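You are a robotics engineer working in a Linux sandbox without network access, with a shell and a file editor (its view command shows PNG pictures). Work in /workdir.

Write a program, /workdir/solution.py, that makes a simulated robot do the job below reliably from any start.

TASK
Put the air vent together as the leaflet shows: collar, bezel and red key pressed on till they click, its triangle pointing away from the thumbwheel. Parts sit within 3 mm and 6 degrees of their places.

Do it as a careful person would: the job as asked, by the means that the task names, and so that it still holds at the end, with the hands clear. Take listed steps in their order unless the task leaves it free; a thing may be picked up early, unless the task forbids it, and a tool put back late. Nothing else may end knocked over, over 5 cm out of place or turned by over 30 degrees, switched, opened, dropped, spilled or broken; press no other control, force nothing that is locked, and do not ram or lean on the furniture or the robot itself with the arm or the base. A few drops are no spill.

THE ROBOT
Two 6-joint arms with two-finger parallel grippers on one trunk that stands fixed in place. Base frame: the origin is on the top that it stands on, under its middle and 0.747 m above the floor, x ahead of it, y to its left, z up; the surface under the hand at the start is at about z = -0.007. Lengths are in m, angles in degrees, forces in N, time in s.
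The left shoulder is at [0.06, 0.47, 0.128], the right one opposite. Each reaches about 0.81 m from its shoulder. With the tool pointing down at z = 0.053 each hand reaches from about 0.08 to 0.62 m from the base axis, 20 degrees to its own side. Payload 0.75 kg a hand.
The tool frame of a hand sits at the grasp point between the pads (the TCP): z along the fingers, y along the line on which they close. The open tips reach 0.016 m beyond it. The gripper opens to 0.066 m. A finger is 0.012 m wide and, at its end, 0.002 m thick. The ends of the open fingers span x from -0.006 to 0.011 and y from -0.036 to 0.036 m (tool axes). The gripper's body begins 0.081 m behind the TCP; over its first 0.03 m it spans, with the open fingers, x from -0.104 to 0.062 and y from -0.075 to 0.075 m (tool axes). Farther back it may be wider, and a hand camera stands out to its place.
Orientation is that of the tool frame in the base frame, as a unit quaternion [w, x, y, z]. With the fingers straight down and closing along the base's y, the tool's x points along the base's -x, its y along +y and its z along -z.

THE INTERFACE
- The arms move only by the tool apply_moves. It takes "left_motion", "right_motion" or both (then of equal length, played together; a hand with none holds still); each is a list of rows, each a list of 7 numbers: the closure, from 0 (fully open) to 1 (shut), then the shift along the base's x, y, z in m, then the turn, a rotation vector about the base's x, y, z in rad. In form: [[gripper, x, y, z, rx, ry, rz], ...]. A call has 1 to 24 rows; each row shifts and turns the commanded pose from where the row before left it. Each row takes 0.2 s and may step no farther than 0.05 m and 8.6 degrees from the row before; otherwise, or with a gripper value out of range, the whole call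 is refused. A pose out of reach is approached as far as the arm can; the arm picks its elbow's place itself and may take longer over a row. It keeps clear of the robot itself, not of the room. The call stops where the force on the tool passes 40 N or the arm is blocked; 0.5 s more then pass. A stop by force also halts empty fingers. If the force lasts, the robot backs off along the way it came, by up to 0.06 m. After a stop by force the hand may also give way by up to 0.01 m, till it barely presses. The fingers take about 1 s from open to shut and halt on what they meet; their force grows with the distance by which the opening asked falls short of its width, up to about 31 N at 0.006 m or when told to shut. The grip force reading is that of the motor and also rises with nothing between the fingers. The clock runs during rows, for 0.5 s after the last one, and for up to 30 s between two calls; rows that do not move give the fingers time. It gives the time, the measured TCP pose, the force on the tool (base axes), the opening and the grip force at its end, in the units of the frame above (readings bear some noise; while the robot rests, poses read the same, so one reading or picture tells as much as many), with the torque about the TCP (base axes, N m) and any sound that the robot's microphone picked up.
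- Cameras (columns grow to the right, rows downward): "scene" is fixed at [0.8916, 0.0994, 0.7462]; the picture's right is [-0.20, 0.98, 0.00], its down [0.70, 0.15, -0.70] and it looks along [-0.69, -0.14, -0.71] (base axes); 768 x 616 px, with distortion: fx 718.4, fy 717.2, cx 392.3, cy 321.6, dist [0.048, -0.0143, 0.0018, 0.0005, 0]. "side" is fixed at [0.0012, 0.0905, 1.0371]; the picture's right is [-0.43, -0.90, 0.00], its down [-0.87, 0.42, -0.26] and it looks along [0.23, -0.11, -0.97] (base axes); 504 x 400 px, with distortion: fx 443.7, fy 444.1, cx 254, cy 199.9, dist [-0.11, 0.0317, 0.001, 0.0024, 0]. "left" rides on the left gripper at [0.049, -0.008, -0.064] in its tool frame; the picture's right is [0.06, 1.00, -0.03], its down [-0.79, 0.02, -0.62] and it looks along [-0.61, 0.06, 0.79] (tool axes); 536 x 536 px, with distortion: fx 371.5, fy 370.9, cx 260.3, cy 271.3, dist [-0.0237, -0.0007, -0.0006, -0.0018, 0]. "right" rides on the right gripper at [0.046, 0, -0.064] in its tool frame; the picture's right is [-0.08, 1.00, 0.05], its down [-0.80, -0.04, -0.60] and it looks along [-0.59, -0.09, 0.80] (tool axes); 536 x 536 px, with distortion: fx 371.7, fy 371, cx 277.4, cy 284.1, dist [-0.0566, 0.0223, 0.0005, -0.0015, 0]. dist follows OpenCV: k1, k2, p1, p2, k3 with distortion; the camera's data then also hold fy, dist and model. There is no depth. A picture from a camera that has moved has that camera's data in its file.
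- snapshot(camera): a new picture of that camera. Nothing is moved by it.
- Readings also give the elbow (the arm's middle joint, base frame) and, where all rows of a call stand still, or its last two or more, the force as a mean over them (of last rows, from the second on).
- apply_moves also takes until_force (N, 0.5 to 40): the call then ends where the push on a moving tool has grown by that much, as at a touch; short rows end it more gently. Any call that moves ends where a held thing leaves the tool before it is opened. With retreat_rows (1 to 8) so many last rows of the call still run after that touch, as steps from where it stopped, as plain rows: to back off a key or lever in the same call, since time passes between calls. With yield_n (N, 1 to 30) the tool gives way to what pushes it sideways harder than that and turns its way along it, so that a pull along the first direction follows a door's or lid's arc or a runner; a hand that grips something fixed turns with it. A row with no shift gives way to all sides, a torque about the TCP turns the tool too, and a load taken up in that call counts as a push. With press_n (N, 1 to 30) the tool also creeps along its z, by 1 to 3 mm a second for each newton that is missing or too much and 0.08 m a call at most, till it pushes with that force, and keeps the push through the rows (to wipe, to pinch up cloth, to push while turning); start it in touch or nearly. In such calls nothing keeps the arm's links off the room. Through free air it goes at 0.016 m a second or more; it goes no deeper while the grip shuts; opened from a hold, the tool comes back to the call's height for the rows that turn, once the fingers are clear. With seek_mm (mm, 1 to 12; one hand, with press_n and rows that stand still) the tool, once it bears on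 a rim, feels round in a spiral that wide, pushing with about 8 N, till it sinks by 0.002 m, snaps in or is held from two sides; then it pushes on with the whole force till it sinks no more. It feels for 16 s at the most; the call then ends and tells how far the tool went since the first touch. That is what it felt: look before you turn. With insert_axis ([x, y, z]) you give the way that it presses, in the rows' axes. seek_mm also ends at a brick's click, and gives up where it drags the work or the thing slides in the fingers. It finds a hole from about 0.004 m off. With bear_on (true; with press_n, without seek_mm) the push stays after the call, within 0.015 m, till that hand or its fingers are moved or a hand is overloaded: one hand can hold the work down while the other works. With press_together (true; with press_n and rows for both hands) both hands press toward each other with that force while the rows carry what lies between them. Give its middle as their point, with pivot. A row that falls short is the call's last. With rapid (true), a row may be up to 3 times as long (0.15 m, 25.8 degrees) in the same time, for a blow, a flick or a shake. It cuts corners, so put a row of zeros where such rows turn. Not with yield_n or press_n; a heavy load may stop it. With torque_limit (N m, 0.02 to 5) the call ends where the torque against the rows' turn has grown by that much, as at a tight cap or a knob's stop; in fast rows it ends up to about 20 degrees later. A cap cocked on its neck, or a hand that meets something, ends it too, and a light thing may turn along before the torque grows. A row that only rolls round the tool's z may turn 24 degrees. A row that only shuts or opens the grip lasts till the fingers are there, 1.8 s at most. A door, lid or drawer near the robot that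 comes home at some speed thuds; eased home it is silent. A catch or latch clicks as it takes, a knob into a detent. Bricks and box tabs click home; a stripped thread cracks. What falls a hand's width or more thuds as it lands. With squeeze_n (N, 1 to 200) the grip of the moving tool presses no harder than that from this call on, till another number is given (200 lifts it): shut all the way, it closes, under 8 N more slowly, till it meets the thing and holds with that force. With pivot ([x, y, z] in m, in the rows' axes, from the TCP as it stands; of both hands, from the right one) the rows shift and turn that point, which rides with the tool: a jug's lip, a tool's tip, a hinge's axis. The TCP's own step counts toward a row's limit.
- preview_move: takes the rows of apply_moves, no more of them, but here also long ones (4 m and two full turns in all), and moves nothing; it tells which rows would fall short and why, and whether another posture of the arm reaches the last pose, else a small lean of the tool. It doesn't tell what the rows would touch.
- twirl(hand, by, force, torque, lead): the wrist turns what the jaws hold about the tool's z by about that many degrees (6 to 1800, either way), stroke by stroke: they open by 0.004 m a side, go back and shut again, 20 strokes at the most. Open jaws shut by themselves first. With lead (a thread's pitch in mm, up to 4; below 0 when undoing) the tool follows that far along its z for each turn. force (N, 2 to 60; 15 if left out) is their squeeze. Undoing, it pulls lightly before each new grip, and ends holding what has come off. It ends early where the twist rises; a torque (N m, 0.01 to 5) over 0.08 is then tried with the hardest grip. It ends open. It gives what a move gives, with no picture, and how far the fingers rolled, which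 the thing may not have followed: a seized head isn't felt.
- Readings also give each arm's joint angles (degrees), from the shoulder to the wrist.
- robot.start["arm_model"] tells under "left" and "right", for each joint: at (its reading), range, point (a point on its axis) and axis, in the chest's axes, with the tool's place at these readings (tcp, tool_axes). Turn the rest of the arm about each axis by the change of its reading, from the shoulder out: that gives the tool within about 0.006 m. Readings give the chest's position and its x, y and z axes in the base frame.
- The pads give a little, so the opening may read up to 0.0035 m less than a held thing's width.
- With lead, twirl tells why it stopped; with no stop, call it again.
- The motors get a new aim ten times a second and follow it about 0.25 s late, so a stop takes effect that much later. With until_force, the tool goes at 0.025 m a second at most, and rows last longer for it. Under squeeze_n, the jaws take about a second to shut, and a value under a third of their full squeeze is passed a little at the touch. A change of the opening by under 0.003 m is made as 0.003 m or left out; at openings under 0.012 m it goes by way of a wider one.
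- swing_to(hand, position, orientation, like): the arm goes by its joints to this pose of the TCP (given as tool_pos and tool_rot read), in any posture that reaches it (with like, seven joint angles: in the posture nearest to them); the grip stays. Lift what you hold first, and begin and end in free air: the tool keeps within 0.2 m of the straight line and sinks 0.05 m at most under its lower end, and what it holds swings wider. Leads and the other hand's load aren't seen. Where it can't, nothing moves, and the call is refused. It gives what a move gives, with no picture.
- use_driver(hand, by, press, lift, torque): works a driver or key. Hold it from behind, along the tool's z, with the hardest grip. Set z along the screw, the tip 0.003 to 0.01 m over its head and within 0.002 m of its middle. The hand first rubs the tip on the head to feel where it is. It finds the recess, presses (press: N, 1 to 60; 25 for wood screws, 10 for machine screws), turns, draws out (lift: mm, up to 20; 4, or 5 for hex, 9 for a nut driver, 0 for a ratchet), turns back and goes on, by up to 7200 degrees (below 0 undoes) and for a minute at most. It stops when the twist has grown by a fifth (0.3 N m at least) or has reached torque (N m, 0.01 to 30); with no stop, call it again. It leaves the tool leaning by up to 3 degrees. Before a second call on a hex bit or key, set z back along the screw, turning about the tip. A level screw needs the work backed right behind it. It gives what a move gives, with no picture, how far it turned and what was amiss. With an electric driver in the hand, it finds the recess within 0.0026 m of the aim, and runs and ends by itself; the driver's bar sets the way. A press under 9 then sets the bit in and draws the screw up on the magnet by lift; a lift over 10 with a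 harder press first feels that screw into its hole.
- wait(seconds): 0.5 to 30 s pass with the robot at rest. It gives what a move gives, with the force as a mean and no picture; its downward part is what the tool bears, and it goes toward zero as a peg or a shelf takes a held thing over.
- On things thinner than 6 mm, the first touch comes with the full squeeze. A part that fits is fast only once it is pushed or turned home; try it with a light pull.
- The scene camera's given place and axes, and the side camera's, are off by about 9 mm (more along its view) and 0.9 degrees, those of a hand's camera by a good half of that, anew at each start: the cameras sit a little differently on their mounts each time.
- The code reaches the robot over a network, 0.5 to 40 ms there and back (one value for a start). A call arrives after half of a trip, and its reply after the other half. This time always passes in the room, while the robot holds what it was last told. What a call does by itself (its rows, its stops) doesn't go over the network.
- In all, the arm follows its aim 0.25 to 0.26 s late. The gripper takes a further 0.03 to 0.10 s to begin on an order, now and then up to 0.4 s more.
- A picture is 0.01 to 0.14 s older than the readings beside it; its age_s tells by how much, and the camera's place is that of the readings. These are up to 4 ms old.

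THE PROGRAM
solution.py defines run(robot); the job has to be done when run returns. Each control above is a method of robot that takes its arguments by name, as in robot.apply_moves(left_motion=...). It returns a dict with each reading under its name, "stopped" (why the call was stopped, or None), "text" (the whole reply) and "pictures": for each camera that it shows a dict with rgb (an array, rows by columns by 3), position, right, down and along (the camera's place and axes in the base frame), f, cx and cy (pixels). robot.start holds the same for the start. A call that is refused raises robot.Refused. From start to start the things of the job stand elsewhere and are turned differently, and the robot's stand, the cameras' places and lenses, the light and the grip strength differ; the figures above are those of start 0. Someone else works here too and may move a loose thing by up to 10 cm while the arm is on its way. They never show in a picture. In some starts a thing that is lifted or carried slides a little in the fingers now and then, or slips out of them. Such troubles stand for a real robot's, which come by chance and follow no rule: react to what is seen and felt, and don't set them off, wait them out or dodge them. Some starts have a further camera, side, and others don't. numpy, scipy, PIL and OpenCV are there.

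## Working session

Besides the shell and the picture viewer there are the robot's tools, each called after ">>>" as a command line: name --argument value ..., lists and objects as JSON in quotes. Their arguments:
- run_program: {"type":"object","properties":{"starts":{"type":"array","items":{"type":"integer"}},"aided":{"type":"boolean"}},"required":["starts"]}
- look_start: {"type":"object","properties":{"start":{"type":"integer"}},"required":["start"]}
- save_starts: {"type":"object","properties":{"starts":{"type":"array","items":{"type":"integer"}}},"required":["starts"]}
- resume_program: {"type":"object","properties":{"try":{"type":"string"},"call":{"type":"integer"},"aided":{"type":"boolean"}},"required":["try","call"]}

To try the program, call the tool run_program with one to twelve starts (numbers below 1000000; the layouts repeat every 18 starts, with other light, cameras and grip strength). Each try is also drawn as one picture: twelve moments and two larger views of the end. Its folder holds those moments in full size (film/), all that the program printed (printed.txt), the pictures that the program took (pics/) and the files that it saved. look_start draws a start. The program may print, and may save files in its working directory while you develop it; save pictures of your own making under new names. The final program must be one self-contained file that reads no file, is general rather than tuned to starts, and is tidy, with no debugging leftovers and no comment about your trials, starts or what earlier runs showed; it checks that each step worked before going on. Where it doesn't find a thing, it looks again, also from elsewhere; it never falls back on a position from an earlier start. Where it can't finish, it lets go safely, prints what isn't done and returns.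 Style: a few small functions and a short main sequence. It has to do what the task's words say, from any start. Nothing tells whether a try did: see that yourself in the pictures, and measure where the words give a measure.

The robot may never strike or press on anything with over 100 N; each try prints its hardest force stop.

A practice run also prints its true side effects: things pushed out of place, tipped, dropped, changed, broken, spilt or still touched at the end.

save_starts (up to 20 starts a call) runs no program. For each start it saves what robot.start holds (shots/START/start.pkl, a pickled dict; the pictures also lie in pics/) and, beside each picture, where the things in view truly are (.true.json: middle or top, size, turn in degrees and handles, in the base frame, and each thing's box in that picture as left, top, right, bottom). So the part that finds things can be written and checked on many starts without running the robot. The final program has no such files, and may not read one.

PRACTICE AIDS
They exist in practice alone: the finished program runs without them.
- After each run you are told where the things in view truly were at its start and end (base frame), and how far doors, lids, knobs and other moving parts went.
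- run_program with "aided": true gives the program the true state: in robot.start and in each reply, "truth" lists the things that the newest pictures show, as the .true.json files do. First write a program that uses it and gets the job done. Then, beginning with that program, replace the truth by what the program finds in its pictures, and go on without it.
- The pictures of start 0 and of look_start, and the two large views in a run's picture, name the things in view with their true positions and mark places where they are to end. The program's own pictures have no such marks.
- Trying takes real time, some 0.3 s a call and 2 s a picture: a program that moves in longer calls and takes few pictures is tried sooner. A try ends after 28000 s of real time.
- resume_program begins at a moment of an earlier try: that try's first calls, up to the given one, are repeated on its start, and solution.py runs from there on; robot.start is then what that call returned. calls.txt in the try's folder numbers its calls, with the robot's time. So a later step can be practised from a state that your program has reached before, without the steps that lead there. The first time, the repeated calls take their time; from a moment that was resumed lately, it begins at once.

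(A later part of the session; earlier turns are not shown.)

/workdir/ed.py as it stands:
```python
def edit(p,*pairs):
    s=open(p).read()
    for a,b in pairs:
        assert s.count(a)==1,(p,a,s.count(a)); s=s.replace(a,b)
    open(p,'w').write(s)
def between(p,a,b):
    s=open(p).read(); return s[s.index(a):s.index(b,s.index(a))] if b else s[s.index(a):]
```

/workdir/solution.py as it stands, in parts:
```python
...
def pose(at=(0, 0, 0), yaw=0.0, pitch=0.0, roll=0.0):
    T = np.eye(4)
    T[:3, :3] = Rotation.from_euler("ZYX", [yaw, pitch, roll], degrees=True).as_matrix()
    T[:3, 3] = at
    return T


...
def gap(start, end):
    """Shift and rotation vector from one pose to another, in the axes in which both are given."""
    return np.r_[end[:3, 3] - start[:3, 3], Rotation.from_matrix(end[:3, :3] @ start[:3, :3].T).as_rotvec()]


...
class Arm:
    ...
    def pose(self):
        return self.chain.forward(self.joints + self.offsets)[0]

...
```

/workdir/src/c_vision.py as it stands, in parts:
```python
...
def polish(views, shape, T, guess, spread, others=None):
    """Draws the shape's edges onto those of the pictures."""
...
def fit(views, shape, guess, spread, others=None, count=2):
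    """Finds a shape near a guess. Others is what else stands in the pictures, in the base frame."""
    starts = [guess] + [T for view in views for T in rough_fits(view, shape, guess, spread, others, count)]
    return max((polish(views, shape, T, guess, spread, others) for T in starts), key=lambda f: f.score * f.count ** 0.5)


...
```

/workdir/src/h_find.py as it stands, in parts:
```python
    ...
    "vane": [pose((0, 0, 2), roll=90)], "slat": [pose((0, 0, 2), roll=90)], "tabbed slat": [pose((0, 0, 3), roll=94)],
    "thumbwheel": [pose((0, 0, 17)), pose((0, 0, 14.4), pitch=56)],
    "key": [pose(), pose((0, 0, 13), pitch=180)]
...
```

```bash
cd /workdir && cp -r src old/src_032 && python3 - <<'E'
from ed import edit
edit("src/c_vision.py",('''    return max((polish(views, shape, T, guess, spread, others) for T in starts), key=lambda f: f.score * f.count ** 0.5)
''','''    fits = [polish(views, shape, T, guess, spread, others) for T in starts]
    surprises = [gap(guess, f.pose) @ inv(spread) @ gap(guess, f.pose) for f in fits]
    return fits[np.argmax([f.score * f.count ** 0.5 / (100 + surprise) for f, surprise in zip(fits, surprises)])]
'''))
edit("src/h_find.py",('''"thumbwheel": [pose((0, 0, 17)), pose((0, 0, 14.4), pitch=56)],''','''"thumbwheel": [pose((0, 0, 17)), pose((0, 0, 14.4), pitch=56), pose((0, 0, 16), pitch=28)],'''))
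E
./mk.sh; awk 'length>120' solution.py; cat ex/dbg.py ex/full.py ex/drop.py; ls runs | tail -5
```

```text
1411 solution.py


# ---- debugging
import pickle, time, sys
np.set_printoptions(precision=1,suppress=True,linewidth=200)
DBG=dict(fits=[],moves=[],nudges={},states={},n=0,truth={})
class Spy:
    def __init__(s,r): s.r=r; s.start=r.start; s.Refused=r.Refused; DBG['start']=r.start
    def __getattr__(s,name):
        def call(**k):
            o=getattr(s.r,name)(**k); DBG['n']+=1
            t=o.get('truth') or []
            if t: DBG['truth'][DBG['n']]=t['things'] if isinstance(t,dict) else t
            if name=='apply_moves': DBG['moves'].append((DBG['n'],name,k,{a:b for a,b in o.items() if a not in('pictures','truth')}))
            return o
        return call
_pic=Bench.picture
def picture(self,cam):
    v=_pic(self,cam); v.n=DBG['n']; return v
Bench.picture=picture
_nudge=Arm.nudge
def nudge(self,target,push=None):
    T0=self.pose; _nudge(self,target,push); DBG['nudges'][DBG['n']]=(T0,target,self.pose,self.drift.copy())
Arm.nudge=nudge
_fit=fit
def fit(views,shape,guess,spread,others=None,count=2):
    f=_fit(views,shape,guess,spread,others,count)
    if sys._getframe(1).f_code.co_name!='search':
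        DBG['fits'].append(dict(n=DBG['n'],views=[(getattr(v,'n',0),v.pose.copy(),np.packbits(v.mask)) for v in views],shape=shape.boxes,guess=guess,spread=spread,others=others.boxes if others else None,fit=tuple(f),kind=getattr(sys._getframe(1).f_locals.get('thing'),'kind','')))
    return f
fit_=fit
def dump(): 
    import gzip; pickle.dump(DBG,gzip.open('dbg.pkl.gz','wb',1))
def true_near(kind,T):
    t=DBG['truth'][max(DBG['truth'])] if DBG['truth'] else []
    t=[x for x in t if kind.split()[-1] in x['name'] and 'stand' not in x['name']]
    if t:
        x=min(t,key=lambda x:norm(1000*np.array(x['centre'])-T[:3,3])); return x['centre'],x['yaw'],x['tilt']
def save_state(b):
    r=b.robot
    for o in [b]+b.arms: o.robot=None
    idx=lambda t: None if t is None else ('arm',b.arms.index(t)) if t in b.arms else ('thing',b.things.index(t))
    DBG['states'][DBG['n']]=pickle.dumps(dict(arms=[{k:v for k,v in a.__dict__.items() if k not in('robot','chain','sounds')} for a in b.arms],things=[({k:v for k,v in t.__dict__.items() if k not in('base','shape','tried','slot')}|dict(tried=[(m.cost,b.arms.index(m.arm),m.tool,m.width,m.turn,(m.spot.place,idx(m.spot.base))) for m in t.tried],slot=t.slot and (t.slot.place,idx(t.slot.base))),t.shape.boxes,idx(t.base)) for t in b.things],bench={k:v for k,v in b.__dict__.items() if k not in('robot','arms','things','housing','sounds')}))
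    for o in [b]+b.arms: o.robot=r
def load_state(b,blob):
    S=pickle.loads(blob); b.__dict__.update(S['bench']); b.things=[Thing(d['kind'],1) for d,_,_ in S['things']]; b.housing=b.things[0]
    for a,d in zip(b.arms,S['arms']): a.__dict__.update(d)
    for t,(d,boxes,i) in zip(b.things,S['things']): t.__dict__.update(d); t.shape=Shape(boxes); sp=lambda s: s and Spot(s[0],s[1] and b.things[s[1][1]]); t.slot=sp(d.get('slot')); t.tried=[Move(m[0],b.arms[m[1]],*m[2:5],sp(m[5]) if m[5:] else None) for m in d.get('tried',[])]; t.base=i and (b.arms if i[0]=='arm' else b.things)[i[1]]

_tipped=tipped
def tipped(bench,slat):
    save_state(bench); t=_tipped(bench,slat)
    if t: print('TIPPED',DBG['n'])
    return t
_misfit=misfit
def misfit(part,spot):
    m=_misfit(part,spot); who=sys._getframe(1).f_code.co_name
    DBG.setdefault('misfit',[]).append((DBG['n'],who,part.kind,m,to_step(inv(spot.pose)@part.pose)*[1,1,1,57,57,57],DBG['fits'][-1]['fit'][1]))
    LINE.append('%s%.1f'%(who[0],m)); return m
LINE=[]
_install=install
def install(bench,part,seat):
    save_state(bench); n=DBG['n']; LINE.clear()
    try: _install(bench,part,seat)
    finally: print(part.kind,n,*LINE,*bench.sounds)
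_press=press
def press(bench,part):
    save_state(bench); n=DBG['n']
    try: _press(bench,part)
    finally: LINE.append('F%.0f'%max(m[3][s+'_force'][2] for m in DBG['moves'] if m[0]>n for s in ('left','right')))
_carry=carry
def carry(bench,part,move):
    save_state(bench); LINE.append('%s:%.1f'%(move.arm.side[0].upper() if move.arm else '-',move.cost))
    try: return _carry(bench,part,move)
    except Trouble: LINE.append('!%d'%DBG['n']); save_state(bench); raise
_run=run
def run(robot):
    t0=time.time()
    try: _run(Spy(robot))
    finally: dump(); print(DBG['n'],round(time.time()-t0),'s',__import__('resource').getrusage(0).ru_maxrss//1000,'MB')

import os
RNG=np.random.default_rng(os.getpid()+int(time.time()))
DROPS=list(RNG.choice(['vane','slat','tabbed slat','thumbwheel','key','collar','bezel'],2,replace=False))
_travel=Bench.travel
def travel(self,arm,target):
    held=[t for t in self.things if t.base is arm]
    if held and held[0].kind in DROPS:
        DROPS.remove(held[0].kind); f=arm.follow
        def follow(path):
            k=int(RNG.integers(2,len(path)-1)); f(path[:k]); c=arm.closure
            LINE.append('DROP@%d%s'%(DBG['n'],held[0].pose[:3,3].round())); arm.open_to(arm.width+10); arm.open_to(0); f(path[k-1:])
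        arm.follow=follow
        try: _travel(self,arm,target)
        finally: del arm.follow
    else: _travel(self,arm,target)
Bench.travel=travel
_find=find_again
def find_again(bench,part):
    save_state(bench); _find(bench,part); LINE.append('found@%d%s up%.1f %s'%(DBG['n'],part.pose[:3,3].round(),part.pose[2,2],true_near(part.kind,part.pose)))
032_start349
032_start350
032_start351
032_start352
032_start353
```

>>> run_program --starts '[406,407,408,409,410,411,412]'

```text
start 406: the program ran to its end; ended at 1088 s after 1303 calls; force stops 0; side effects: none; picture: runs/033_start406/film.png
truly, at the start (base frame, m): short vane middle [0.105, 0.297, 0.011], turned -159.0 degrees; short vane middle [0.115, 0.27, 0.011], turned -159.0 degrees; short vane middle [0.126, 0.242, 0.011], turned -159.0 degrees; short vane middle [0.136, 0.214, 0.011], turned -159.0 degrees; short vane middle [0.147, 0.187, 0.011], turned -159.0 degrees; long slat middle [0.273, -0.257, 0.011], turned 92.0 degrees; tabbed slat middle [0.328, -0.255, 0.013], turned 92.0 degrees; long slat middle [0.245, -0.257, 0.011], turned 92.0 degrees; long slat middle [0.3, -0.256, 0.011], turned 92.0 degrees; thumbwheel middle [0.309, 0.014, 0.007], turned -13.0 degrees; vent collar middle [0.391, 0.314, 0.007], turned -122.0 degrees; vent bezel middle [0.484, -0.363, 0.0], turned 166.0 degrees; hazard key middle [0.284, 0.111, -0.003], turned -64.0 degrees; vent housing middle [0.22, -0.046, 0.015], turned -87.0 degrees; wheel stand middle [0.351, -0.052, 0.004], turned -62.0 degrees; leaflet middle [0.522, -0.05, 0.123], turned -88.0 degrees
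truly, at the end (base frame, m): long slat middle [0.227, -0.03, 0.054], turned 93.0 degrees; tabbed slat middle [0.21, -0.031, 0.057], turned 93.0 degrees; long slat middle [0.244, -0.03, 0.054], turned 93.0 degrees; long slat middle [0.194, -0.032, 0.054], turned 93.0 degrees; thumbwheel middle [0.21, -0.114, 0.057], turned -87.0 degrees; vent collar middle [0.22, -0.046, 0.044], turned -87.0 degrees; vent bezel middle [0.22, -0.046, 0.064], turned -87.0 degrees; hazard key middle [0.243, -0.112, 0.075], turned -86.0 degrees; slat stand middle [0.285, -0.256, 0.004], turned -88.0 degrees; vane stand middle [0.126, 0.242, 0.004], turned 21.0 degrees; vent housing middle [0.22, -0.046, 0.015], turned -87.0 degrees; detailing brush middle [0.546, 0.388, 0.002], turned -34.0 degrees; cleaner bottle middle [0.576, -0.586, 0.097], turned -49.0 degrees; wheel stand middle [0.351, -0.052, 0.004], turned -62.0 degrees

start 407: the program ran to its end; ended at 1065 s after 1244 calls; force stops 0; side effects: none; picture: runs/033_start407/film.png
truly, at the start (base frame, m): short vane middle [0.097, 0.238, 0.017], turned 177.0 degrees; short vane middle [0.095, 0.203, 0.017], turned 177.0 degrees; short vane middle [0.093, 0.169, 0.017], turned 177.0 degrees; short vane middle [0.092, 0.135, 0.017], turned 177.0 degrees; short vane middle [0.09, 0.1, 0.017], turned 177.0 degrees; long slat middle [0.251, -0.233, 0.017], turned 84.0 degrees; tabbed slat middle [0.187, -0.226, 0.02], turned 84.0 degrees; long slat middle [0.155, -0.223, 0.017], turned 84.0 degrees; long slat middle [0.219, -0.23, 0.017], turned 84.0 degrees; thumbwheel middle [0.391, 0.019, 0.012], turned -15.0 degrees; vent collar middle [0.351, 0.382, 0.013], turned -150.0 degrees; vent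 bezel middle [0.427, -0.25, 0.004], turned -99.0 degrees; hazard key middle [0.386, 0.188, 0.0], turned -146.0 degrees; vent housing middle [0.265, -0.006, 0.021], turned -79.0 degrees; wheel stand middle [0.444, -0.043, 0.009], turned -49.0 degrees; slat stand middle [0.203, -0.228, 0.009], turned -96.0 degrees
truly, at the end (base frame, m): long slat middle [0.232, 0.006, 0.067], turned 101.0 degrees; tabbed slat middle [0.251, 0.01, 0.07], turned 101.0 degrees; long slat middle [0.289, 0.017, 0.067], turned -79.0 degrees; long slat middle [0.27, 0.013, 0.067], turned 101.0 degrees; thumbwheel middle [0.264, -0.086, 0.07], turned -79.0 degrees; vent collar middle [0.264, -0.005, 0.055], turned -79.0 degrees; vent bezel middle [0.264, -0.005, 0.079], turned -79.0 degrees; hazard key middle [0.302, -0.078, 0.091], turned -79.0 degrees; slat stand middle [0.203, -0.228, 0.009], turned -96.0 degrees; vane stand middle [0.093, 0.171, 0.009], turned -3.0 degrees; detailing brush middle [0.509, 0.513, 0.005], turned -27.0 degrees; vent housing middle [0.264, -0.005, 0.021], turned -79.0 degrees

start 408: the program ran to its end; ended at 1391 s after 2260 calls; force stops 0; side effects: none; picture: runs/033_start408/film.png
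truly, at the start (base frame, m): short vane middle [0.224, 0.294, 0.011], turned -164.0 degrees; short vane middle [0.232, 0.265, 0.011], turned -164.0 degrees; short vane middle [0.24, 0.237, 0.011], turned -164.0 degrees; short vane middle [0.248, 0.208, 0.011], turned -164.0 degrees; short vane middle [0.256, 0.18, 0.011], turned -164.0 degrees; long slat middle [0.247, -0.247, 0.011], turned 123.0 degrees; tabbed slat middle [0.2, -0.277, 0.014], turned 123.0 degrees; long slat middle [0.177, -0.293, 0.011], turned 123.0 degrees; long slat middle [0.224, -0.262, 0.011], turned 123.0 degrees; thumbwheel middle [0.372, 0.082, 0.007], turned 132.0 degrees; vent collar middle [0.396, 0.252, 0.008], turned 113.0 degrees; vent bezel middle [0.415, -0.375, 0.0], turned 170.0 degrees; hazard key middle [0.119, 0.286, -0.003], turned -16.0 degrees; vent housing middle [0.275, -0.028, 0.015], turned -83.0 degrees; wheel stand middle [0.422, -0.12, 0.004], turned -31.0 degrees; leaflet middle [0.57, -0.058, 0.123], turned -76.0 degrees
truly, at the end (base frame, m): long slat middle [0.281, -0.012, 0.054], turned -82.0 degrees; tabbed slat middle [0.264, -0.015, 0.057], turned -82.0 degrees; long slat middle [0.297, -0.01, 0.054], turned -82.0 degrees; long slat middle [0.248, -0.017, 0.054], turned -82.0 degrees; thumbwheel middle [0.271, -0.096, 0.057], turned -82.0 degrees; vent collar middle [0.275, -0.028, 0.044], turned -83.0 degrees; vent bezel middle [0.275, -0.028, 0.065], turned -83.0 degrees; hazard key middle [0.304, -0.093, 0.075], turned -83.0 degrees; slat stand middle [0.211, -0.271, 0.004], turned -57.0 degrees; vane stand middle [0.24, 0.238, 0.004], turned 15.0 degrees; wheel stand middle [0.422, -0.12, 0.004], turned -31.0 degrees; vent housing middle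 [0.275, -0.028, 0.015], turned -83.0 degrees
the thumbwheel is not where it was; looking again

start 409: the program ran to its end; ended at 877 s after 807 calls; force stops 0; side effects: none; picture: runs/033_start409/film.png
truly, at the start (base frame, m): short vane middle [0.151, 0.236, 0.015], turned 127.0 degrees; short vane middle [0.124, 0.216, 0.015], turned 127.0 degrees; short vane middle [0.097, 0.195, 0.015], turned 127.0 degrees; short vane middle [0.07, 0.175, 0.015], turned 127.0 degrees; short vane middle [0.043, 0.154, 0.015], turned 127.0 degrees; long slat middle [0.187, -0.254, 0.015], turned 96.0 degrees; tabbed slat middle [0.25, -0.248, 0.018], turned 96.0 degrees; long slat middle [0.155, -0.257, 0.015], turned 96.0 degrees; long slat middle [0.218, -0.251, 0.015], turned 96.0 degrees; thumbwheel middle [0.384, 0.111, 0.01], turned 175.0 degrees; vent collar middle [0.386, 0.261, 0.011], turned -12.0 degrees; vent bezel middle [0.49, -0.348, 0.002], turned 158.0 degrees; hazard key middle [0.326, 0.033, -0.001], turned 179.0 degrees; vent housing middle [0.228, -0.004, 0.019], turned -88.0 degrees; wheel stand middle [0.368, -0.09, 0.01], turned 96.0 degrees; leaflet middle [0.554, -0.029, 0.124], turned -84.0 degrees
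truly, at the end (base frame, m): short vane middle [0.224, 0.069, 0.032], turned -177.0 degrees; short vane middle [0.226, 0.042, 0.032], turned -178.0 degrees; short vane middle [0.227, 0.014, 0.032], turned -178.0 degrees; short vane middle [0.228, -0.013, 0.031], turned -178.0 degrees; short vane middle [0.229, -0.041, 0.031], turned -178.0 degrees; long slat middle [0.236, 0.014, 0.064], turned 92.0 degrees; tabbed slat middle [0.217, 0.014, 0.068], turned 92.0 degrees; long slat middle [0.255, 0.015, 0.064], turned -88.0 degrees; long slat middle [0.198, 0.013, 0.064], turned 92.0 degrees; thumbwheel middle [0.216, -0.082, 0.068], turned -88.0 degrees; vent collar middle [0.228, -0.004, 0.052], turned -88.0 degrees; vent bezel middle [0.228, -0.004, 0.076], turned -88.0 degrees; hazard key middle [0.254, -0.08, 0.088], turned -87.0 degrees; slat stand middle [0.201, -0.253, 0.007], turned -85.0 degrees; vane stand middle [0.099, 0.196, 0.007], turned -53.0 degrees; detailing brush middle [0.515, 0.477, 0.001], turned -23.0 degrees

start 410: the program ran to its end; ended at 923 s after 832 calls; force stops 0; side effects: none; picture: runs/033_start410/film.png
truly, at the start (base frame, m): short vane middle [0.191, 0.267, 0.02], turned -155.0 degrees; short vane middle [0.204, 0.24, 0.02], turned -155.0 degrees; short vane middle [0.216, 0.213, 0.02], turned -155.0 degrees; short vane middle [0.229, 0.185, 0.02], turned -155.0 degrees; short vane middle [0.242, 0.158, 0.02], turned -155.0 degrees; long slat middle [0.141, -0.263, 0.02], turned 70.0 degrees; tabbed slat middle [0.167, -0.272, 0.023], turned -110.0 degrees; long slat middle [0.114, -0.253, 0.02], turned 70.0 degrees; long slat middle [0.194, -0.282, 0.02], turned -110.0 degrees; thumbwheel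 middle [0.108, -0.031, 0.016], turned 174.0 degrees; vent collar middle [0.397, 0.205, 0.017], turned -87.0 degrees; vent bezel middle [0.389, -0.29, 0.009], turned -9.0 degrees; hazard key middle [0.393, 0.078, 0.006], turned -1.0 degrees; vent housing middle [0.258, 0.002, 0.024], turned -87.0 degrees; wheel stand middle [0.422, -0.076, 0.013], turned -132.0 degrees; vane stand middle [0.216, 0.213, 0.013], turned 25.0 degrees
truly, at the end (base frame, m): short vane middle [0.259, -0.031, 0.035], turned 3.0 degrees; short vane middle [0.258, -0.006, 0.035], turned 3.0 degrees; short vane middle [0.257, 0.018, 0.035], turned 3.0 degrees; short vane middle [0.255, 0.043, 0.035], turned 3.0 degrees; short vane middle [0.254, 0.067, 0.035], turned 3.0 degrees; long slat middle [0.265, 0.018, 0.065], turned -87.0 degrees; tabbed slat middle [0.248, 0.017, 0.067], turned 93.0 degrees; long slat middle [0.231, 0.016, 0.065], turned -87.0 degrees; long slat middle [0.282, 0.019, 0.065], turned 93.0 degrees; thumbwheel middle [0.247, -0.067, 0.067], turned 93.0 degrees; vent collar middle [0.257, 0.002, 0.054], turned -87.0 degrees; vent bezel middle [0.257, 0.002, 0.075], turned -87.0 degrees; hazard key middle [0.281, -0.066, 0.085], turned -86.0 degrees; slat stand middle [0.154, -0.268, 0.013], turned -109.0 degrees; vane stand middle [0.216, 0.214, 0.013], turned 24.0 degrees; detailing brush middle [0.53, 0.488, 0.01], turned -33.0 degrees

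start 411: the program ran to its end; ended at 1109 s after 954 calls; force stops 0; side effects: none; picture: runs/033_start411/film.png
truly, at the start (base frame, m): short vane middle [0.047, 0.269, 0.017], turned -168.0 degrees; short vane middle [0.054, 0.237, 0.017], turned -168.0 degrees; short vane middle [0.061, 0.204, 0.017], turned -168.0 degrees; short vane middle [0.068, 0.172, 0.017], turned -168.0 degrees; short vane middle [0.075, 0.139, 0.017], turned -168.0 degrees; long slat middle [0.201, -0.32, 0.017], turned 102.0 degrees; tabbed slat middle [0.231, -0.314, 0.02], turned 102.0 degrees; long slat middle [0.17, -0.327, 0.017], turned 102.0 degrees; long slat middle [0.262, -0.307, 0.017], turned 102.0 degrees; thumbwheel middle [0.378, 0.022, 0.012], turned 114.0 degrees; vent collar middle [0.325, 0.272, 0.013], turned -19.0 degrees; vent bezel middle [0.41, -0.255, 0.004], turned -79.0 degrees; hazard key middle [0.142, -0.212, 0.001], turned -78.0 degrees; leaflet middle [0.539, -0.022, 0.127], turned -79.0 degrees; wheel stand middle [0.345, -0.056, 0.009], turned -75.0 degrees; vent housing middle [0.211, -0.066, 0.021], turned -79.0 degrees
truly, at the end (base frame, m): short vane middle [0.218, -0.102, 0.033], turned 11.0 degrees; short vane middle [0.213, -0.075, 0.033], turned 11.0 degrees; short vane middle [0.208, -0.048, 0.033], turned 11.0 degrees; short vane middle [0.202, -0.022, 0.033], turned 11.0 degrees; short vane middle [0.196, 0.005, 0.033], turned 11.0 degrees; long slat middle [0.217, -0.047, 0.066], turned 101.0 degrees; tabbed slat middle [0.198, -0.051, 0.069], turned -79.0 degrees; long slat middle [0.18, -0.055, 0.066], turned 101.0 degrees; long slat middle [0.235, -0.044, 0.066], turned -79.0 degrees; thumbwheel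 middle [0.211, -0.143, 0.069], turned 101.0 degrees; vent collar middle [0.211, -0.066, 0.054], turned -79.0 degrees; vent bezel middle [0.211, -0.066, 0.077], turned -79.0 degrees; hazard key middle [0.248, -0.136, 0.089], turned -79.0 degrees; slat stand middle [0.216, -0.317, 0.009], turned -78.0 degrees; vent housing middle [0.211, -0.066, 0.021], turned -79.0 degrees; detailing brush middle [0.512, 0.437, 0.005], turned -96.0 degrees
the bezel is not where it was; looking again

start 412: the program ran to its end; ended at 930 s after 877 calls; force stops 0; side effects: none; picture: runs/033_start412/film.png
truly, at the start (base frame, m): short vane middle [0.212, 0.245, 0.012], turned 178.0 degrees; short vane middle [0.211, 0.213, 0.012], turned 178.0 degrees; short vane middle [0.21, 0.182, 0.012], turned 178.0 degrees; short vane middle [0.209, 0.15, 0.012], turned 178.0 degrees; short vane middle [0.208, 0.118, 0.012], turned 178.0 degrees; long slat middle [0.123, -0.234, 0.012], turned -72.0 degrees; tabbed slat middle [0.152, -0.224, 0.015], turned -72.0 degrees; long slat middle [0.18, -0.215, 0.012], turned -72.0 degrees; long slat middle [0.208, -0.206, 0.012], turned -72.0 degrees; thumbwheel middle [0.489, -0.01, 0.008], turned -25.0 degrees; vent collar middle [0.382, 0.165, 0.009], turned -38.0 degrees; vent bezel middle [0.431, -0.26, 0.0], turned 103.0 degrees; hazard key middle [0.297, -0.212, -0.003], turned -82.0 degrees; vane stand middle [0.21, 0.182, 0.005], turned -2.0 degrees; vent housing middle [0.311, -0.038, 0.017], turned -85.0 degrees; slat stand middle [0.166, -0.22, 0.005], turned -72.0 degrees
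truly, at the end (base frame, m): short vane middle [0.305, 0.03, 0.028], turned -175.0 degrees; short vane middle [0.307, 0.005, 0.028], turned -174.0 degrees; short vane middle [0.31, -0.021, 0.028], turned -174.0 degrees; short vane middle [0.312, -0.046, 0.028], turned -175.0 degrees; short vane middle [0.315, -0.072, 0.028], turned 5.0 degrees; long slat middle [0.336, -0.019, 0.059], turned -84.0 degrees; tabbed slat middle [0.3, -0.022, 0.062], turned -84.0 degrees; long slat middle [0.282, -0.024, 0.059], turned -84.0 degrees; long slat middle [0.318, -0.021, 0.059], turned 96.0 degrees; thumbwheel middle [0.304, -0.112, 0.062], turned -84.0 degrees; vent collar middle [0.311, -0.038, 0.048], turned -85.0 degrees; vent bezel middle [0.311, -0.038, 0.07], turned -85.0 degrees; hazard key middle [0.339, -0.108, 0.081], turned -85.0 degrees; slat stand middle [0.164, -0.221, 0.005], turned -72.0 degrees; vane stand middle [0.21, 0.18, 0.005], turned -1.0 degrees; vent housing middle [0.311, -0.038, 0.017], turned -85.0 degrees
```

```bash
cd /workdir && cp solution.py old/solution_033.py && python3 endv.py 033; cat endv.py; cat runs/033_start408/calls.txt | awk '{print $2}' | sort | uniq -c | sort -rn | head; head -5 runs/033_start408/calls.txt
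```

```text
import sys,glob,os,json,numpy as np,cv2
rows=[]
for d in sorted(glob.glob(f'runs/{sys.argv[1]}*')):
    f=max(glob.glob(d+'/pics/*_scene.png'),key=lambda p:int(os.path.basename(p).split('_')[0]))
    J=json.load(open(f[:-3]+'json')); im=cv2.imread(f); b,g,r=im.transpose(2,0,1).astype(float)
    def px(p):
        p=np.array([J['right'],J['down'],J['along']])@(np.array(p)-J['position']); return p[:2]/p[2]*J['f']+[J['cx'],J['cy']],J['f']/p[2]
    c0,s=px([.27,-.09,.08]); c1,_=px([.25,-.02,.06])
    m=cv2.GaussianBlur(((r>1.5*g)&(r>1.5*b)&(r>110)).astype(np.float32),(0,0),4)
    Y,X=np.indices(m.shape); m*=np.exp(-((X-c0[0])**2+(Y-c0[1])**2)/2/(0.08*s)**2)
    y,x=np.unravel_index(m.argmax(),m.shape); h=int(.14*s)
    c=cv2.getRectSubPix(im,(2*h,2*h),(float(x+c1[0]-c0[0]),float(y+c1[1]-c0[1])))
    r=cv2.resize((255*(c/255.)**0.8).astype(np.uint8),(400,400),interpolation=cv2.INTER_CUBIC)
    cv2.putText(r,d[-3:],(5,20),0,0.7,(0,255,255),2); rows.append(r)
n=4 if len(rows)>6 else 3
while len(rows)%n: rows.append(rows[0]*0)
cv2.imwrite('v/end.png',np.vstack([np.hstack(rows[i:i+n]) for i in range(0,len(rows),n)]))
      3 944.6
      3 727.0
      3 460.4
      3 224.2
      3 1347.5
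      3 1282.0
      2 99.8
      2 987.2
      2 987.1
      2 950.7
1 4.4 s apply_moves
2 8.0 s apply_moves
3 8.0 s snapshot
4 9.6 s apply_moves
5 9.6 s snapshot
```

View /workdir/v/end.png

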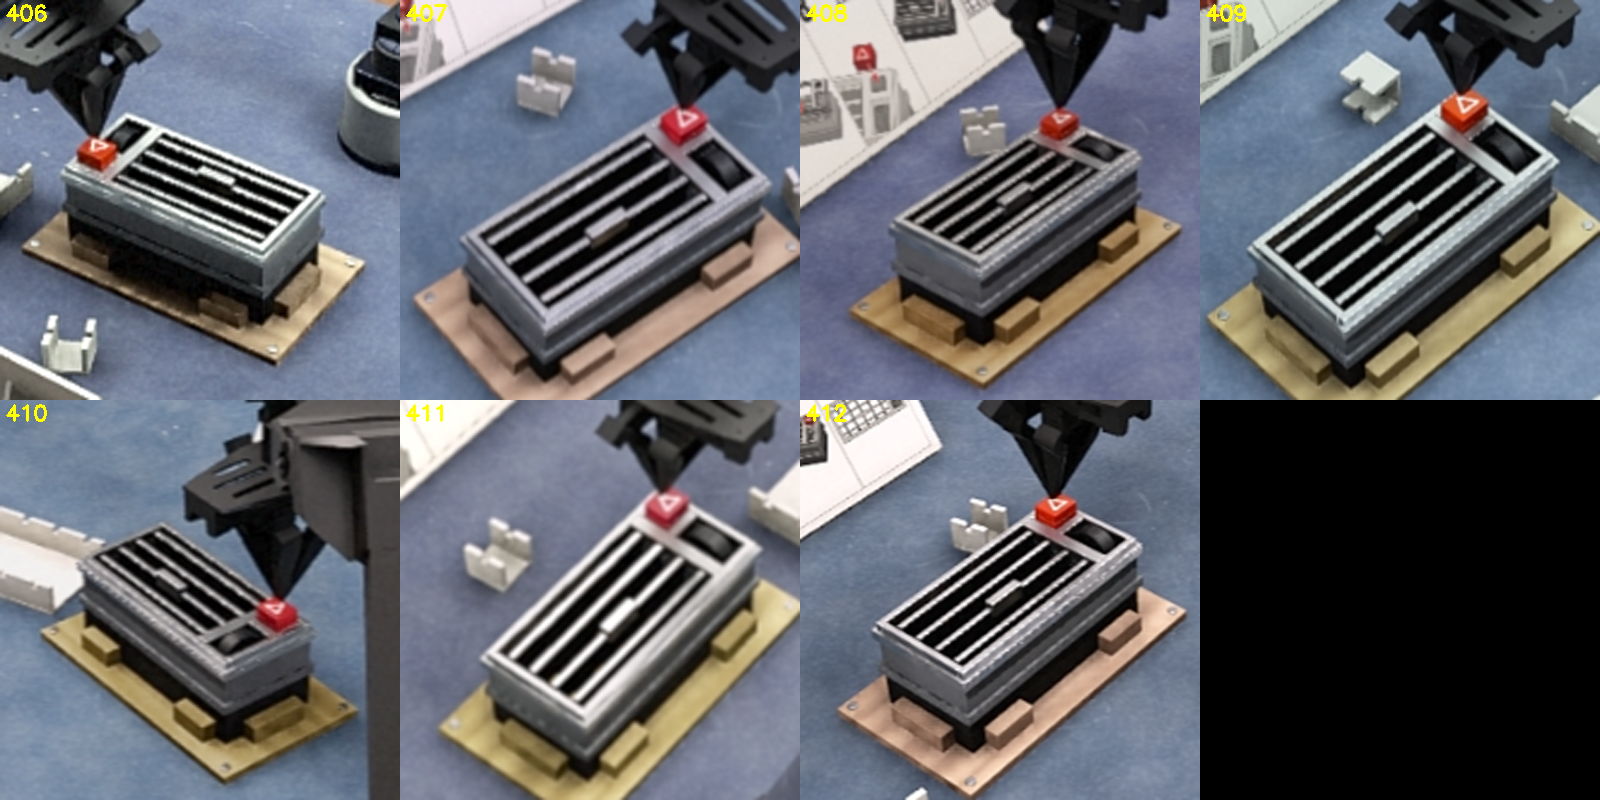

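```bash
cd /workdir && for s in 406 407 408; do awk '{print $4}' runs/033_start$s/calls.txt | sort | uniq -c | tr '\n' ' '; echo; done; ls runs/033_start408; df -h . | tail -1
```

```text
    699 apply_moves     394 preview_move     210 snapshot 
    770 apply_moves     253 preview_move     221 snapshot 
    791 apply_moves    1230 preview_move     239 snapshot 
calls.txt
film
film.png
pics
printed.txt
solution.py
/dev/vda        252G   13G   70G  15% /
```

>>> run_program --starts '[413,414,415,416,417,418,419]'

```text
start 413: the program ran to its end; ended at 981 s after 844 calls; force stops 0; side effects: none; picture: runs/034_start413/film.png
truly, at the start (base frame, m): short vane middle [0.248, 0.211, 0.015], turned 165.0 degrees; short vane middle [0.24, 0.181, 0.015], turned 165.0 degrees; short vane middle [0.233, 0.151, 0.015], turned 165.0 degrees; short vane middle [0.225, 0.12, 0.015], turned 165.0 degrees; short vane middle [0.217, 0.09, 0.015], turned 166.0 degrees; long slat middle [0.283, -0.354, 0.015], turned -100.0 degrees; tabbed slat middle [0.225, -0.344, 0.018], turned -100.0 degrees; long slat middle [0.196, -0.338, 0.015], turned 80.0 degrees; long slat middle [0.254, -0.349, 0.015], turned 80.0 degrees; thumbwheel middle [0.109, -0.342, 0.011], turned -151.0 degrees; vent collar middle [0.41, 0.241, 0.012], turned -49.0 degrees; vent bezel middle [0.379, -0.284, 0.003], turned -95.0 degrees; hazard key middle [0.118, -0.139, 0.0], turned -36.0 degrees; detailing brush middle [0.607, 0.368, 0.005], turned -39.0 degrees; slat stand middle [0.24, -0.346, 0.008], turned -100.0 degrees; cleaner bottle middle [0.607, -0.584, 0.097], turned -105.0 degrees
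truly, at the end (base frame, m): short vane middle [0.275, -0.022, 0.031], turned 179.0 degrees; short vane middle [0.275, -0.047, 0.031], turned 180.0 degrees; short vane middle [0.275, -0.073, 0.031], turned 180.0 degrees; short vane middle [0.276, -0.098, 0.031], turned 180.0 degrees; short vane middle [0.275, -0.124, 0.031], turned 180.0 degrees; long slat middle [0.302, -0.074, 0.061], turned -90.0 degrees; tabbed slat middle [0.267, -0.073, 0.064], turned -90.0 degrees; long slat middle [0.284, -0.073, 0.061], turned 89.0 degrees; long slat middle [0.249, -0.073, 0.061], turned 90.0 degrees; thumbwheel middle [0.261, -0.162, 0.064], turned 89.0 degrees; vent collar middle [0.275, -0.089, 0.05], turned -91.0 degrees; vent bezel middle [0.275, -0.089, 0.072], turned -91.0 degrees; hazard key middle [0.296, -0.161, 0.083], turned -91.0 degrees; slat stand middle [0.24, -0.346, 0.008], turned -100.0 degrees; vent housing middle [0.275, -0.089, 0.019], turned -91.0 degrees; vane stand middle [0.231, 0.147, 0.008], turned -15.0 degrees

start 414: the program ran to its end; ended at 873 s after 806 calls; force stops 0; side effects: none; picture: runs/034_start414/film.png
truly, at the start (base frame, m): short vane middle [0.292, 0.276, 0.014], turned 177.0 degrees; short vane middle [0.29, 0.244, 0.014], turned 177.0 degrees; short vane middle [0.288, 0.212, 0.014], turned 177.0 degrees; short vane middle [0.286, 0.18, 0.014], turned 177.0 degrees; short vane middle [0.284, 0.147, 0.014], turned 177.0 degrees; long slat middle [0.204, -0.237, 0.014], turned 77.0 degrees; tabbed slat middle [0.234, -0.244, 0.017], turned -103.0 degrees; long slat middle [0.175, -0.23, 0.014], turned 77.0 degrees; long slat middle [0.263, -0.251, 0.014], turned -103.0 degrees; thumbwheel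 middle [0.161, -0.095, 0.01], turned -39.0 degrees; vent collar middle [0.435, 0.183, 0.011], turned -102.0 degrees; vent bezel middle [0.432, -0.256, 0.002], turned -95.0 degrees; hazard key middle [0.49, -0.087, -0.001], turned 54.0 degrees; vent housing middle [0.297, -0.002, 0.019], turned -90.0 degrees; vane stand middle [0.288, 0.212, 0.007], turned -3.0 degrees; wheel stand middle [0.437, -0.008, 0.009], turned -134.0 degrees
truly, at the end (base frame, m): short vane middle [0.296, 0.068, 0.03], turned 180.0 degrees; short vane middle [0.297, 0.042, 0.03], turned 180.0 degrees; short vane middle [0.297, 0.016, 0.03], turned 180.0 degrees; short vane middle [0.297, -0.01, 0.03], turned 180.0 degrees; long slat middle [0.323, 0.017, 0.062], turned -90.0 degrees; tabbed slat middle [0.287, 0.016, 0.065], turned -90.0 degrees; long slat middle [0.269, 0.015, 0.062], turned 90.0 degrees; long slat middle [0.305, 0.017, 0.062], turned -90.0 degrees; thumbwheel middle [0.281, -0.075, 0.065], turned -90.0 degrees; vent collar middle [0.296, -0.001, 0.05], turned -90.0 degrees; vent bezel middle [0.296, -0.001, 0.073], turned -90.0 degrees; hazard key middle [0.318, -0.075, 0.084], turned -91.0 degrees; slat stand middle [0.219, -0.241, 0.007], turned -103.0 degrees; vane stand middle [0.289, 0.214, 0.007], turned -3.0 degrees; vent housing middle [0.296, -0.001, 0.019], turned -90.0 degrees; cleaner bottle middle [0.621, -0.517, 0.1], turned -49.0 degrees

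start 415: the program ran to its end; ended at 1101 s after 950 calls; force stops 0; side effects: none; picture: runs/034_start415/film.png
truly, at the start (base frame, m): short vane middle [0.035, 0.251, 0.013], turned 170.0 degrees; short vane middle [0.029, 0.219, 0.013], turned 170.0 degrees; short vane middle [0.024, 0.187, 0.013], turned 170.0 degrees; short vane middle [0.018, 0.155, 0.013], turned 170.0 degrees; short vane middle [0.013, 0.123, 0.013], turned 170.0 degrees; long slat middle [0.27, -0.266, 0.013], turned 129.0 degrees; tabbed slat middle [0.222, -0.304, 0.016], turned 129.0 degrees; long slat middle [0.198, -0.323, 0.013], turned 129.0 degrees; long slat middle [0.246, -0.285, 0.013], turned 129.0 degrees; thumbwheel middle [0.06, -0.072, 0.008], turned -3.0 degrees; vent collar middle [0.194, 0.245, 0.009], turned -73.0 degrees; vent bezel middle [0.449, -0.265, 0.0], turned -178.0 degrees; hazard key middle [0.275, 0.025, -0.003], turned -82.0 degrees; leaflet middle [0.478, 0.089, 0.123], turned -76.0 degrees; wheel stand middle [0.313, -0.073, 0.005], turned -96.0 degrees; vent housing middle [0.156, -0.005, 0.017], turned -76.0 degrees
truly, at the end (base frame, m): short vane middle [0.139, 0.064, 0.029], turned -166.0 degrees; short vane middle [0.145, 0.038, 0.029], turned -167.0 degrees; short vane middle [0.152, 0.013, 0.029], turned -166.0 degrees; short vane middle [0.158, -0.013, 0.029], turned -166.0 degrees; short vane middle [0.165, -0.038, 0.029], turned 14.0 degrees; long slat middle [0.16, 0.015, 0.061], turned -76.0 degrees; tabbed slat middle [0.143, 0.011, 0.064], turned -76.0 degrees; long slat middle [0.178, 0.02, 0.061], turned -76.0 degrees; long slat middle [0.124, 0.007, 0.061], turned -76.0 degrees; thumbwheel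 middle [0.159, -0.079, 0.064], turned -76.0 degrees; vent collar middle [0.155, -0.004, 0.049], turned -76.0 degrees; vent bezel middle [0.155, -0.004, 0.072], turned -77.0 degrees; hazard key middle [0.194, -0.072, 0.084], turned -77.0 degrees; slat stand middle [0.233, -0.295, 0.005], turned -52.0 degrees; detailing brush middle [0.425, 0.447, 0.001], turned -81.0 degrees; leaflet middle [0.478, 0.089, 0.123], turned -76.0 degrees

start 416: the program ran to its end; ended at 938 s after 878 calls; force stops 0; side effects: none; picture: runs/034_start416/film.png
truly, at the start (base frame, m): short vane middle [0.249, 0.249, 0.016], turned 136.0 degrees; short vane middle [0.226, 0.226, 0.016], turned 136.0 degrees; short vane middle [0.203, 0.202, 0.016], turned 136.0 degrees; short vane middle [0.181, 0.179, 0.016], turned 136.0 degrees; short vane middle [0.158, 0.155, 0.016], turned 136.0 degrees; long slat middle [0.26, -0.362, 0.016], turned -113.0 degrees; tabbed slat middle [0.204, -0.339, 0.019], turned -113.0 degrees; long slat middle [0.175, -0.327, 0.016], turned 67.0 degrees; long slat middle [0.232, -0.351, 0.016], turned 67.0 degrees; thumbwheel middle [0.08, -0.183, 0.012], turned 102.0 degrees; vent collar middle [0.425, 0.129, 0.013], turned -96.0 degrees; vent bezel middle [0.403, -0.315, 0.004], turned 94.0 degrees; hazard key middle [0.387, -0.064, 0.001], turned 10.0 degrees; vane stand middle [0.203, 0.202, 0.008], turned -44.0 degrees; cleaner bottle middle [0.6, -0.62, 0.092], turned -99.0 degrees; vent housing middle [0.259, -0.055, 0.021], turned -94.0 degrees
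truly, at the end (base frame, m): short vane middle [0.264, 0.016, 0.032], turned 176.0 degrees; short vane middle [0.263, -0.011, 0.032], turned 176.0 degrees; short vane middle [0.261, -0.037, 0.032], turned -4.0 degrees; short vane middle [0.259, -0.064, 0.032], turned -4.0 degrees; short vane middle [0.257, -0.09, 0.032], turned 176.0 degrees; long slat middle [0.233, -0.035, 0.064], turned -95.0 degrees; tabbed slat middle [0.251, -0.036, 0.067], turned -95.0 degrees; long slat middle [0.288, -0.039, 0.064], turned 85.0 degrees; long slat middle [0.269, -0.038, 0.064], turned 85.0 degrees; thumbwheel middle [0.239, -0.127, 0.067], turned -95.0 degrees; vent collar middle [0.259, -0.054, 0.052], turned -95.0 degrees; vent bezel middle [0.259, -0.054, 0.075], turned -95.0 degrees; hazard key middle [0.275, -0.13, 0.087], turned -95.0 degrees; slat stand middle [0.218, -0.344, 0.008], turned -113.0 degrees; vane stand middle [0.204, 0.202, 0.008], turned -43.0 degrees; wheel stand middle [0.384, -0.145, 0.008], turned -59.0 degrees

start 417: the program ran to its end; ended at 1509 s after 1326 calls; force stops 0; side effects: none; picture: runs/034_start417/film.png
truly, at the start (base frame, m): short vane middle [0.044, 0.276, 0.017], turned -124.0 degrees; short vane middle [0.072, 0.257, 0.017], turned -124.0 degrees; short vane middle [0.101, 0.238, 0.017], turned -124.0 degrees; short vane middle [0.129, 0.219, 0.017], turned -124.0 degrees; short vane middle [0.157, 0.2, 0.017], turned -123.0 degrees; long slat middle [0.169, -0.242, 0.017], turned 118.0 degrees; tabbed slat middle [0.197, -0.227, 0.02], turned 118.0 degrees; long slat middle [0.141, -0.257, 0.017], turned 118.0 degrees; long slat middle [0.226, -0.212, 0.017], turned 117.0 degrees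; thumbwheel middle [0.355, -0.105, 0.012], turned 81.0 degrees; vent collar middle [0.352, 0.306, 0.013], turned 98.0 degrees; vent bezel middle [0.381, -0.303, 0.004], turned -76.0 degrees; hazard key middle [0.44, -0.099, 0.001], turned -14.0 degrees; vent housing middle [0.264, 0.018, 0.022], turned -80.0 degrees; wheel stand middle [0.406, 0.015, 0.009], turned -40.0 degrees; slat stand middle [0.183, -0.235, 0.009], turned -62.0 degrees
truly, at the end (base frame, m): long slat middle [0.243, 0.032, 0.08], turned -80.0 degrees; tabbed slat middle [0.262, 0.036, 0.08], turned -80.0 degrees; long slat middle [0.283, 0.038, 0.073], turned -80.0 degrees; long slat middle [0.3, 0.041, 0.069], turned -80.0 degrees; thumbwheel middle [0.275, -0.06, 0.08], turned -80.0 degrees; vent collar middle [0.272, 0.018, 0.062], turned -80.0 degrees; vent bezel middle [0.254, 0.014, 0.097], turned -82.0 degrees; hazard key middle [0.44, -0.099, 0.001], turned -14.0 degrees; slat stand middle [0.182, -0.234, 0.009], turned -63.0 degrees; vane stand middle [0.1, 0.238, 0.009], turned 56.0 degrees; detailing brush middle [0.521, 0.448, 0.004], turned -66.0 degrees; vent housing middle [0.265, 0.017, 0.03], turned -80.0 degrees
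the bezel is not where it was; looking again
the bezel does not sit right; looking again
the bezel does not sit right; looking again
the bezel is not in the hand; looking again
Stopped: the bezel was not found. Not done: bezel, key.

start 418: the program ran to its end; ended at 871 s after 847 calls; force stops 0; side effects: none; picture: runs/034_start418/film.png
truly, at the start (base frame, m): short vane middle [0.184, -0.369, 0.01], turned 21.0 degrees; short vane middle [0.174, -0.341, 0.01], turned 21.0 degrees; short vane middle [0.163, -0.313, 0.01], turned -159.0 degrees; short vane middle [0.152, -0.285, 0.01], turned 21.0 degrees; short vane middle [0.142, -0.257, 0.01], turned -160.0 degrees; long slat middle [0.132, 0.228, 0.01], turned -87.0 degrees; tabbed slat middle [0.104, 0.227, 0.013], turned 93.0 degrees; long slat middle [0.16, 0.23, 0.01], turned -87.0 degrees; long slat middle [0.076, 0.225, 0.01], turned 93.0 degrees; thumbwheel middle [0.298, -0.016, 0.006], turned -46.0 degrees; vent collar middle [0.334, 0.241, 0.007], turned -102.0 degrees; vent bezel middle [0.372, -0.292, -0.001], turned 0.0 degrees; hazard key middle [0.06, -0.148, -0.004], turned 133.0 degrees; cleaner bottle middle [0.507, -0.52, 0.083], turned -64.0 degrees; detailing brush middle [0.532, 0.398, 0.0], turned -94.0 degrees; vane stand middle [0.163, -0.313, 0.003], turned -159.0 degrees
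truly, at the end (base frame, m): short vane middle [0.208, -0.075, 0.025], turned 0.0 degrees; short vane middle [0.208, -0.051, 0.025], turned 0.0 degrees; short vane middle [0.208, -0.026, 0.025], turned 179.0 degrees; short vane middle [0.208, -0.002, 0.025], turned -1.0 degrees; short vane middle [0.208, 0.022, 0.025], turned 179.0 degrees; long slat middle [0.216, -0.027, 0.054], turned -90.0 degrees; tabbed slat middle [0.199, -0.027, 0.057], turned 90.0 degrees; long slat middle [0.182, -0.027, 0.054], turned -90.0 degrees; long slat middle [0.233, -0.027, 0.054], turned 90.0 degrees; thumbwheel middle [0.194, -0.11, 0.057], turned -91.0 degrees; vent collar middle [0.207, -0.042, 0.044], turned -91.0 degrees; vent bezel middle [0.207, -0.042, 0.065], turned -90.0 degrees; hazard key middle [0.228, -0.111, 0.075], turned -90.0 degrees; vane stand middle [0.165, -0.312, 0.003], turned -159.0 degrees; slat stand middle [0.118, 0.227, 0.003], turned 93.0 degrees; cleaner bottle middle [0.507, -0.52, 0.083], turned -64.0 degrees

start 419: the program ran to its end; ended at 866 s after 824 calls; force stops 0; side effects: none; picture: runs/034_start419/film.png
truly, at the start (base frame, m): short vane middle [0.159, -0.212, 0.012], turned 165.0 degrees; short vane middle [0.15, -0.243, 0.012], turned 165.0 degrees; short vane middle [0.142, -0.274, 0.012], turned 165.0 degrees; short vane middle [0.134, -0.304, 0.012], turned 165.0 degrees; short vane middle [0.125, -0.335, 0.012], turned 165.0 degrees; long slat middle [0.134, 0.224, 0.012], turned 92.0 degrees; tabbed slat middle [0.163, 0.225, 0.015], turned -88.0 degrees; long slat middle [0.104, 0.223, 0.012], turned 92.0 degrees; long slat middle [0.193, 0.225, 0.012], turned -88.0 degrees; thumbwheel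 middle [0.137, -0.075, 0.008], turned 92.0 degrees; vent collar middle [0.401, 0.222, 0.009], turned -89.0 degrees; vent bezel middle [0.371, -0.31, 0.0], turned -81.0 degrees; hazard key middle [0.151, 0.064, -0.003], turned -91.0 degrees; detailing brush middle [0.582, 0.402, 0.0], turned -36.0 degrees; vane stand middle [0.142, -0.274, 0.005], turned -15.0 degrees; vent housing middle [0.252, -0.039, 0.017], turned -94.0 degrees
truly, at the end (base frame, m): short vane middle [0.257, 0.029, 0.028], turned -4.0 degrees; short vane middle [0.255, 0.003, 0.028], turned -4.0 degrees; short vane middle [0.253, -0.022, 0.028], turned 176.0 degrees; short vane middle [0.251, -0.048, 0.028], turned -4.0 degrees; short vane middle [0.249, -0.074, 0.028], turned -4.0 degrees; long slat middle [0.261, -0.023, 0.059], turned 86.0 degrees; tabbed slat middle [0.243, -0.022, 0.062], turned -94.0 degrees; long slat middle [0.279, -0.025, 0.059], turned 86.0 degrees; long slat middle [0.226, -0.021, 0.059], turned -94.0 degrees; thumbwheel middle [0.232, -0.11, 0.062], turned 86.0 degrees; vent collar middle [0.251, -0.039, 0.048], turned -94.0 degrees; vent bezel middle [0.251, -0.039, 0.07], turned -94.0 degrees; hazard key middle [0.268, -0.113, 0.081], turned -95.0 degrees; vane stand middle [0.142, -0.274, 0.005], turned -14.0 degrees; slat stand middle [0.148, 0.223, 0.005], turned -88.0 degrees; vent housing middle [0.251, -0.039, 0.017], turned -94.0 degrees
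```

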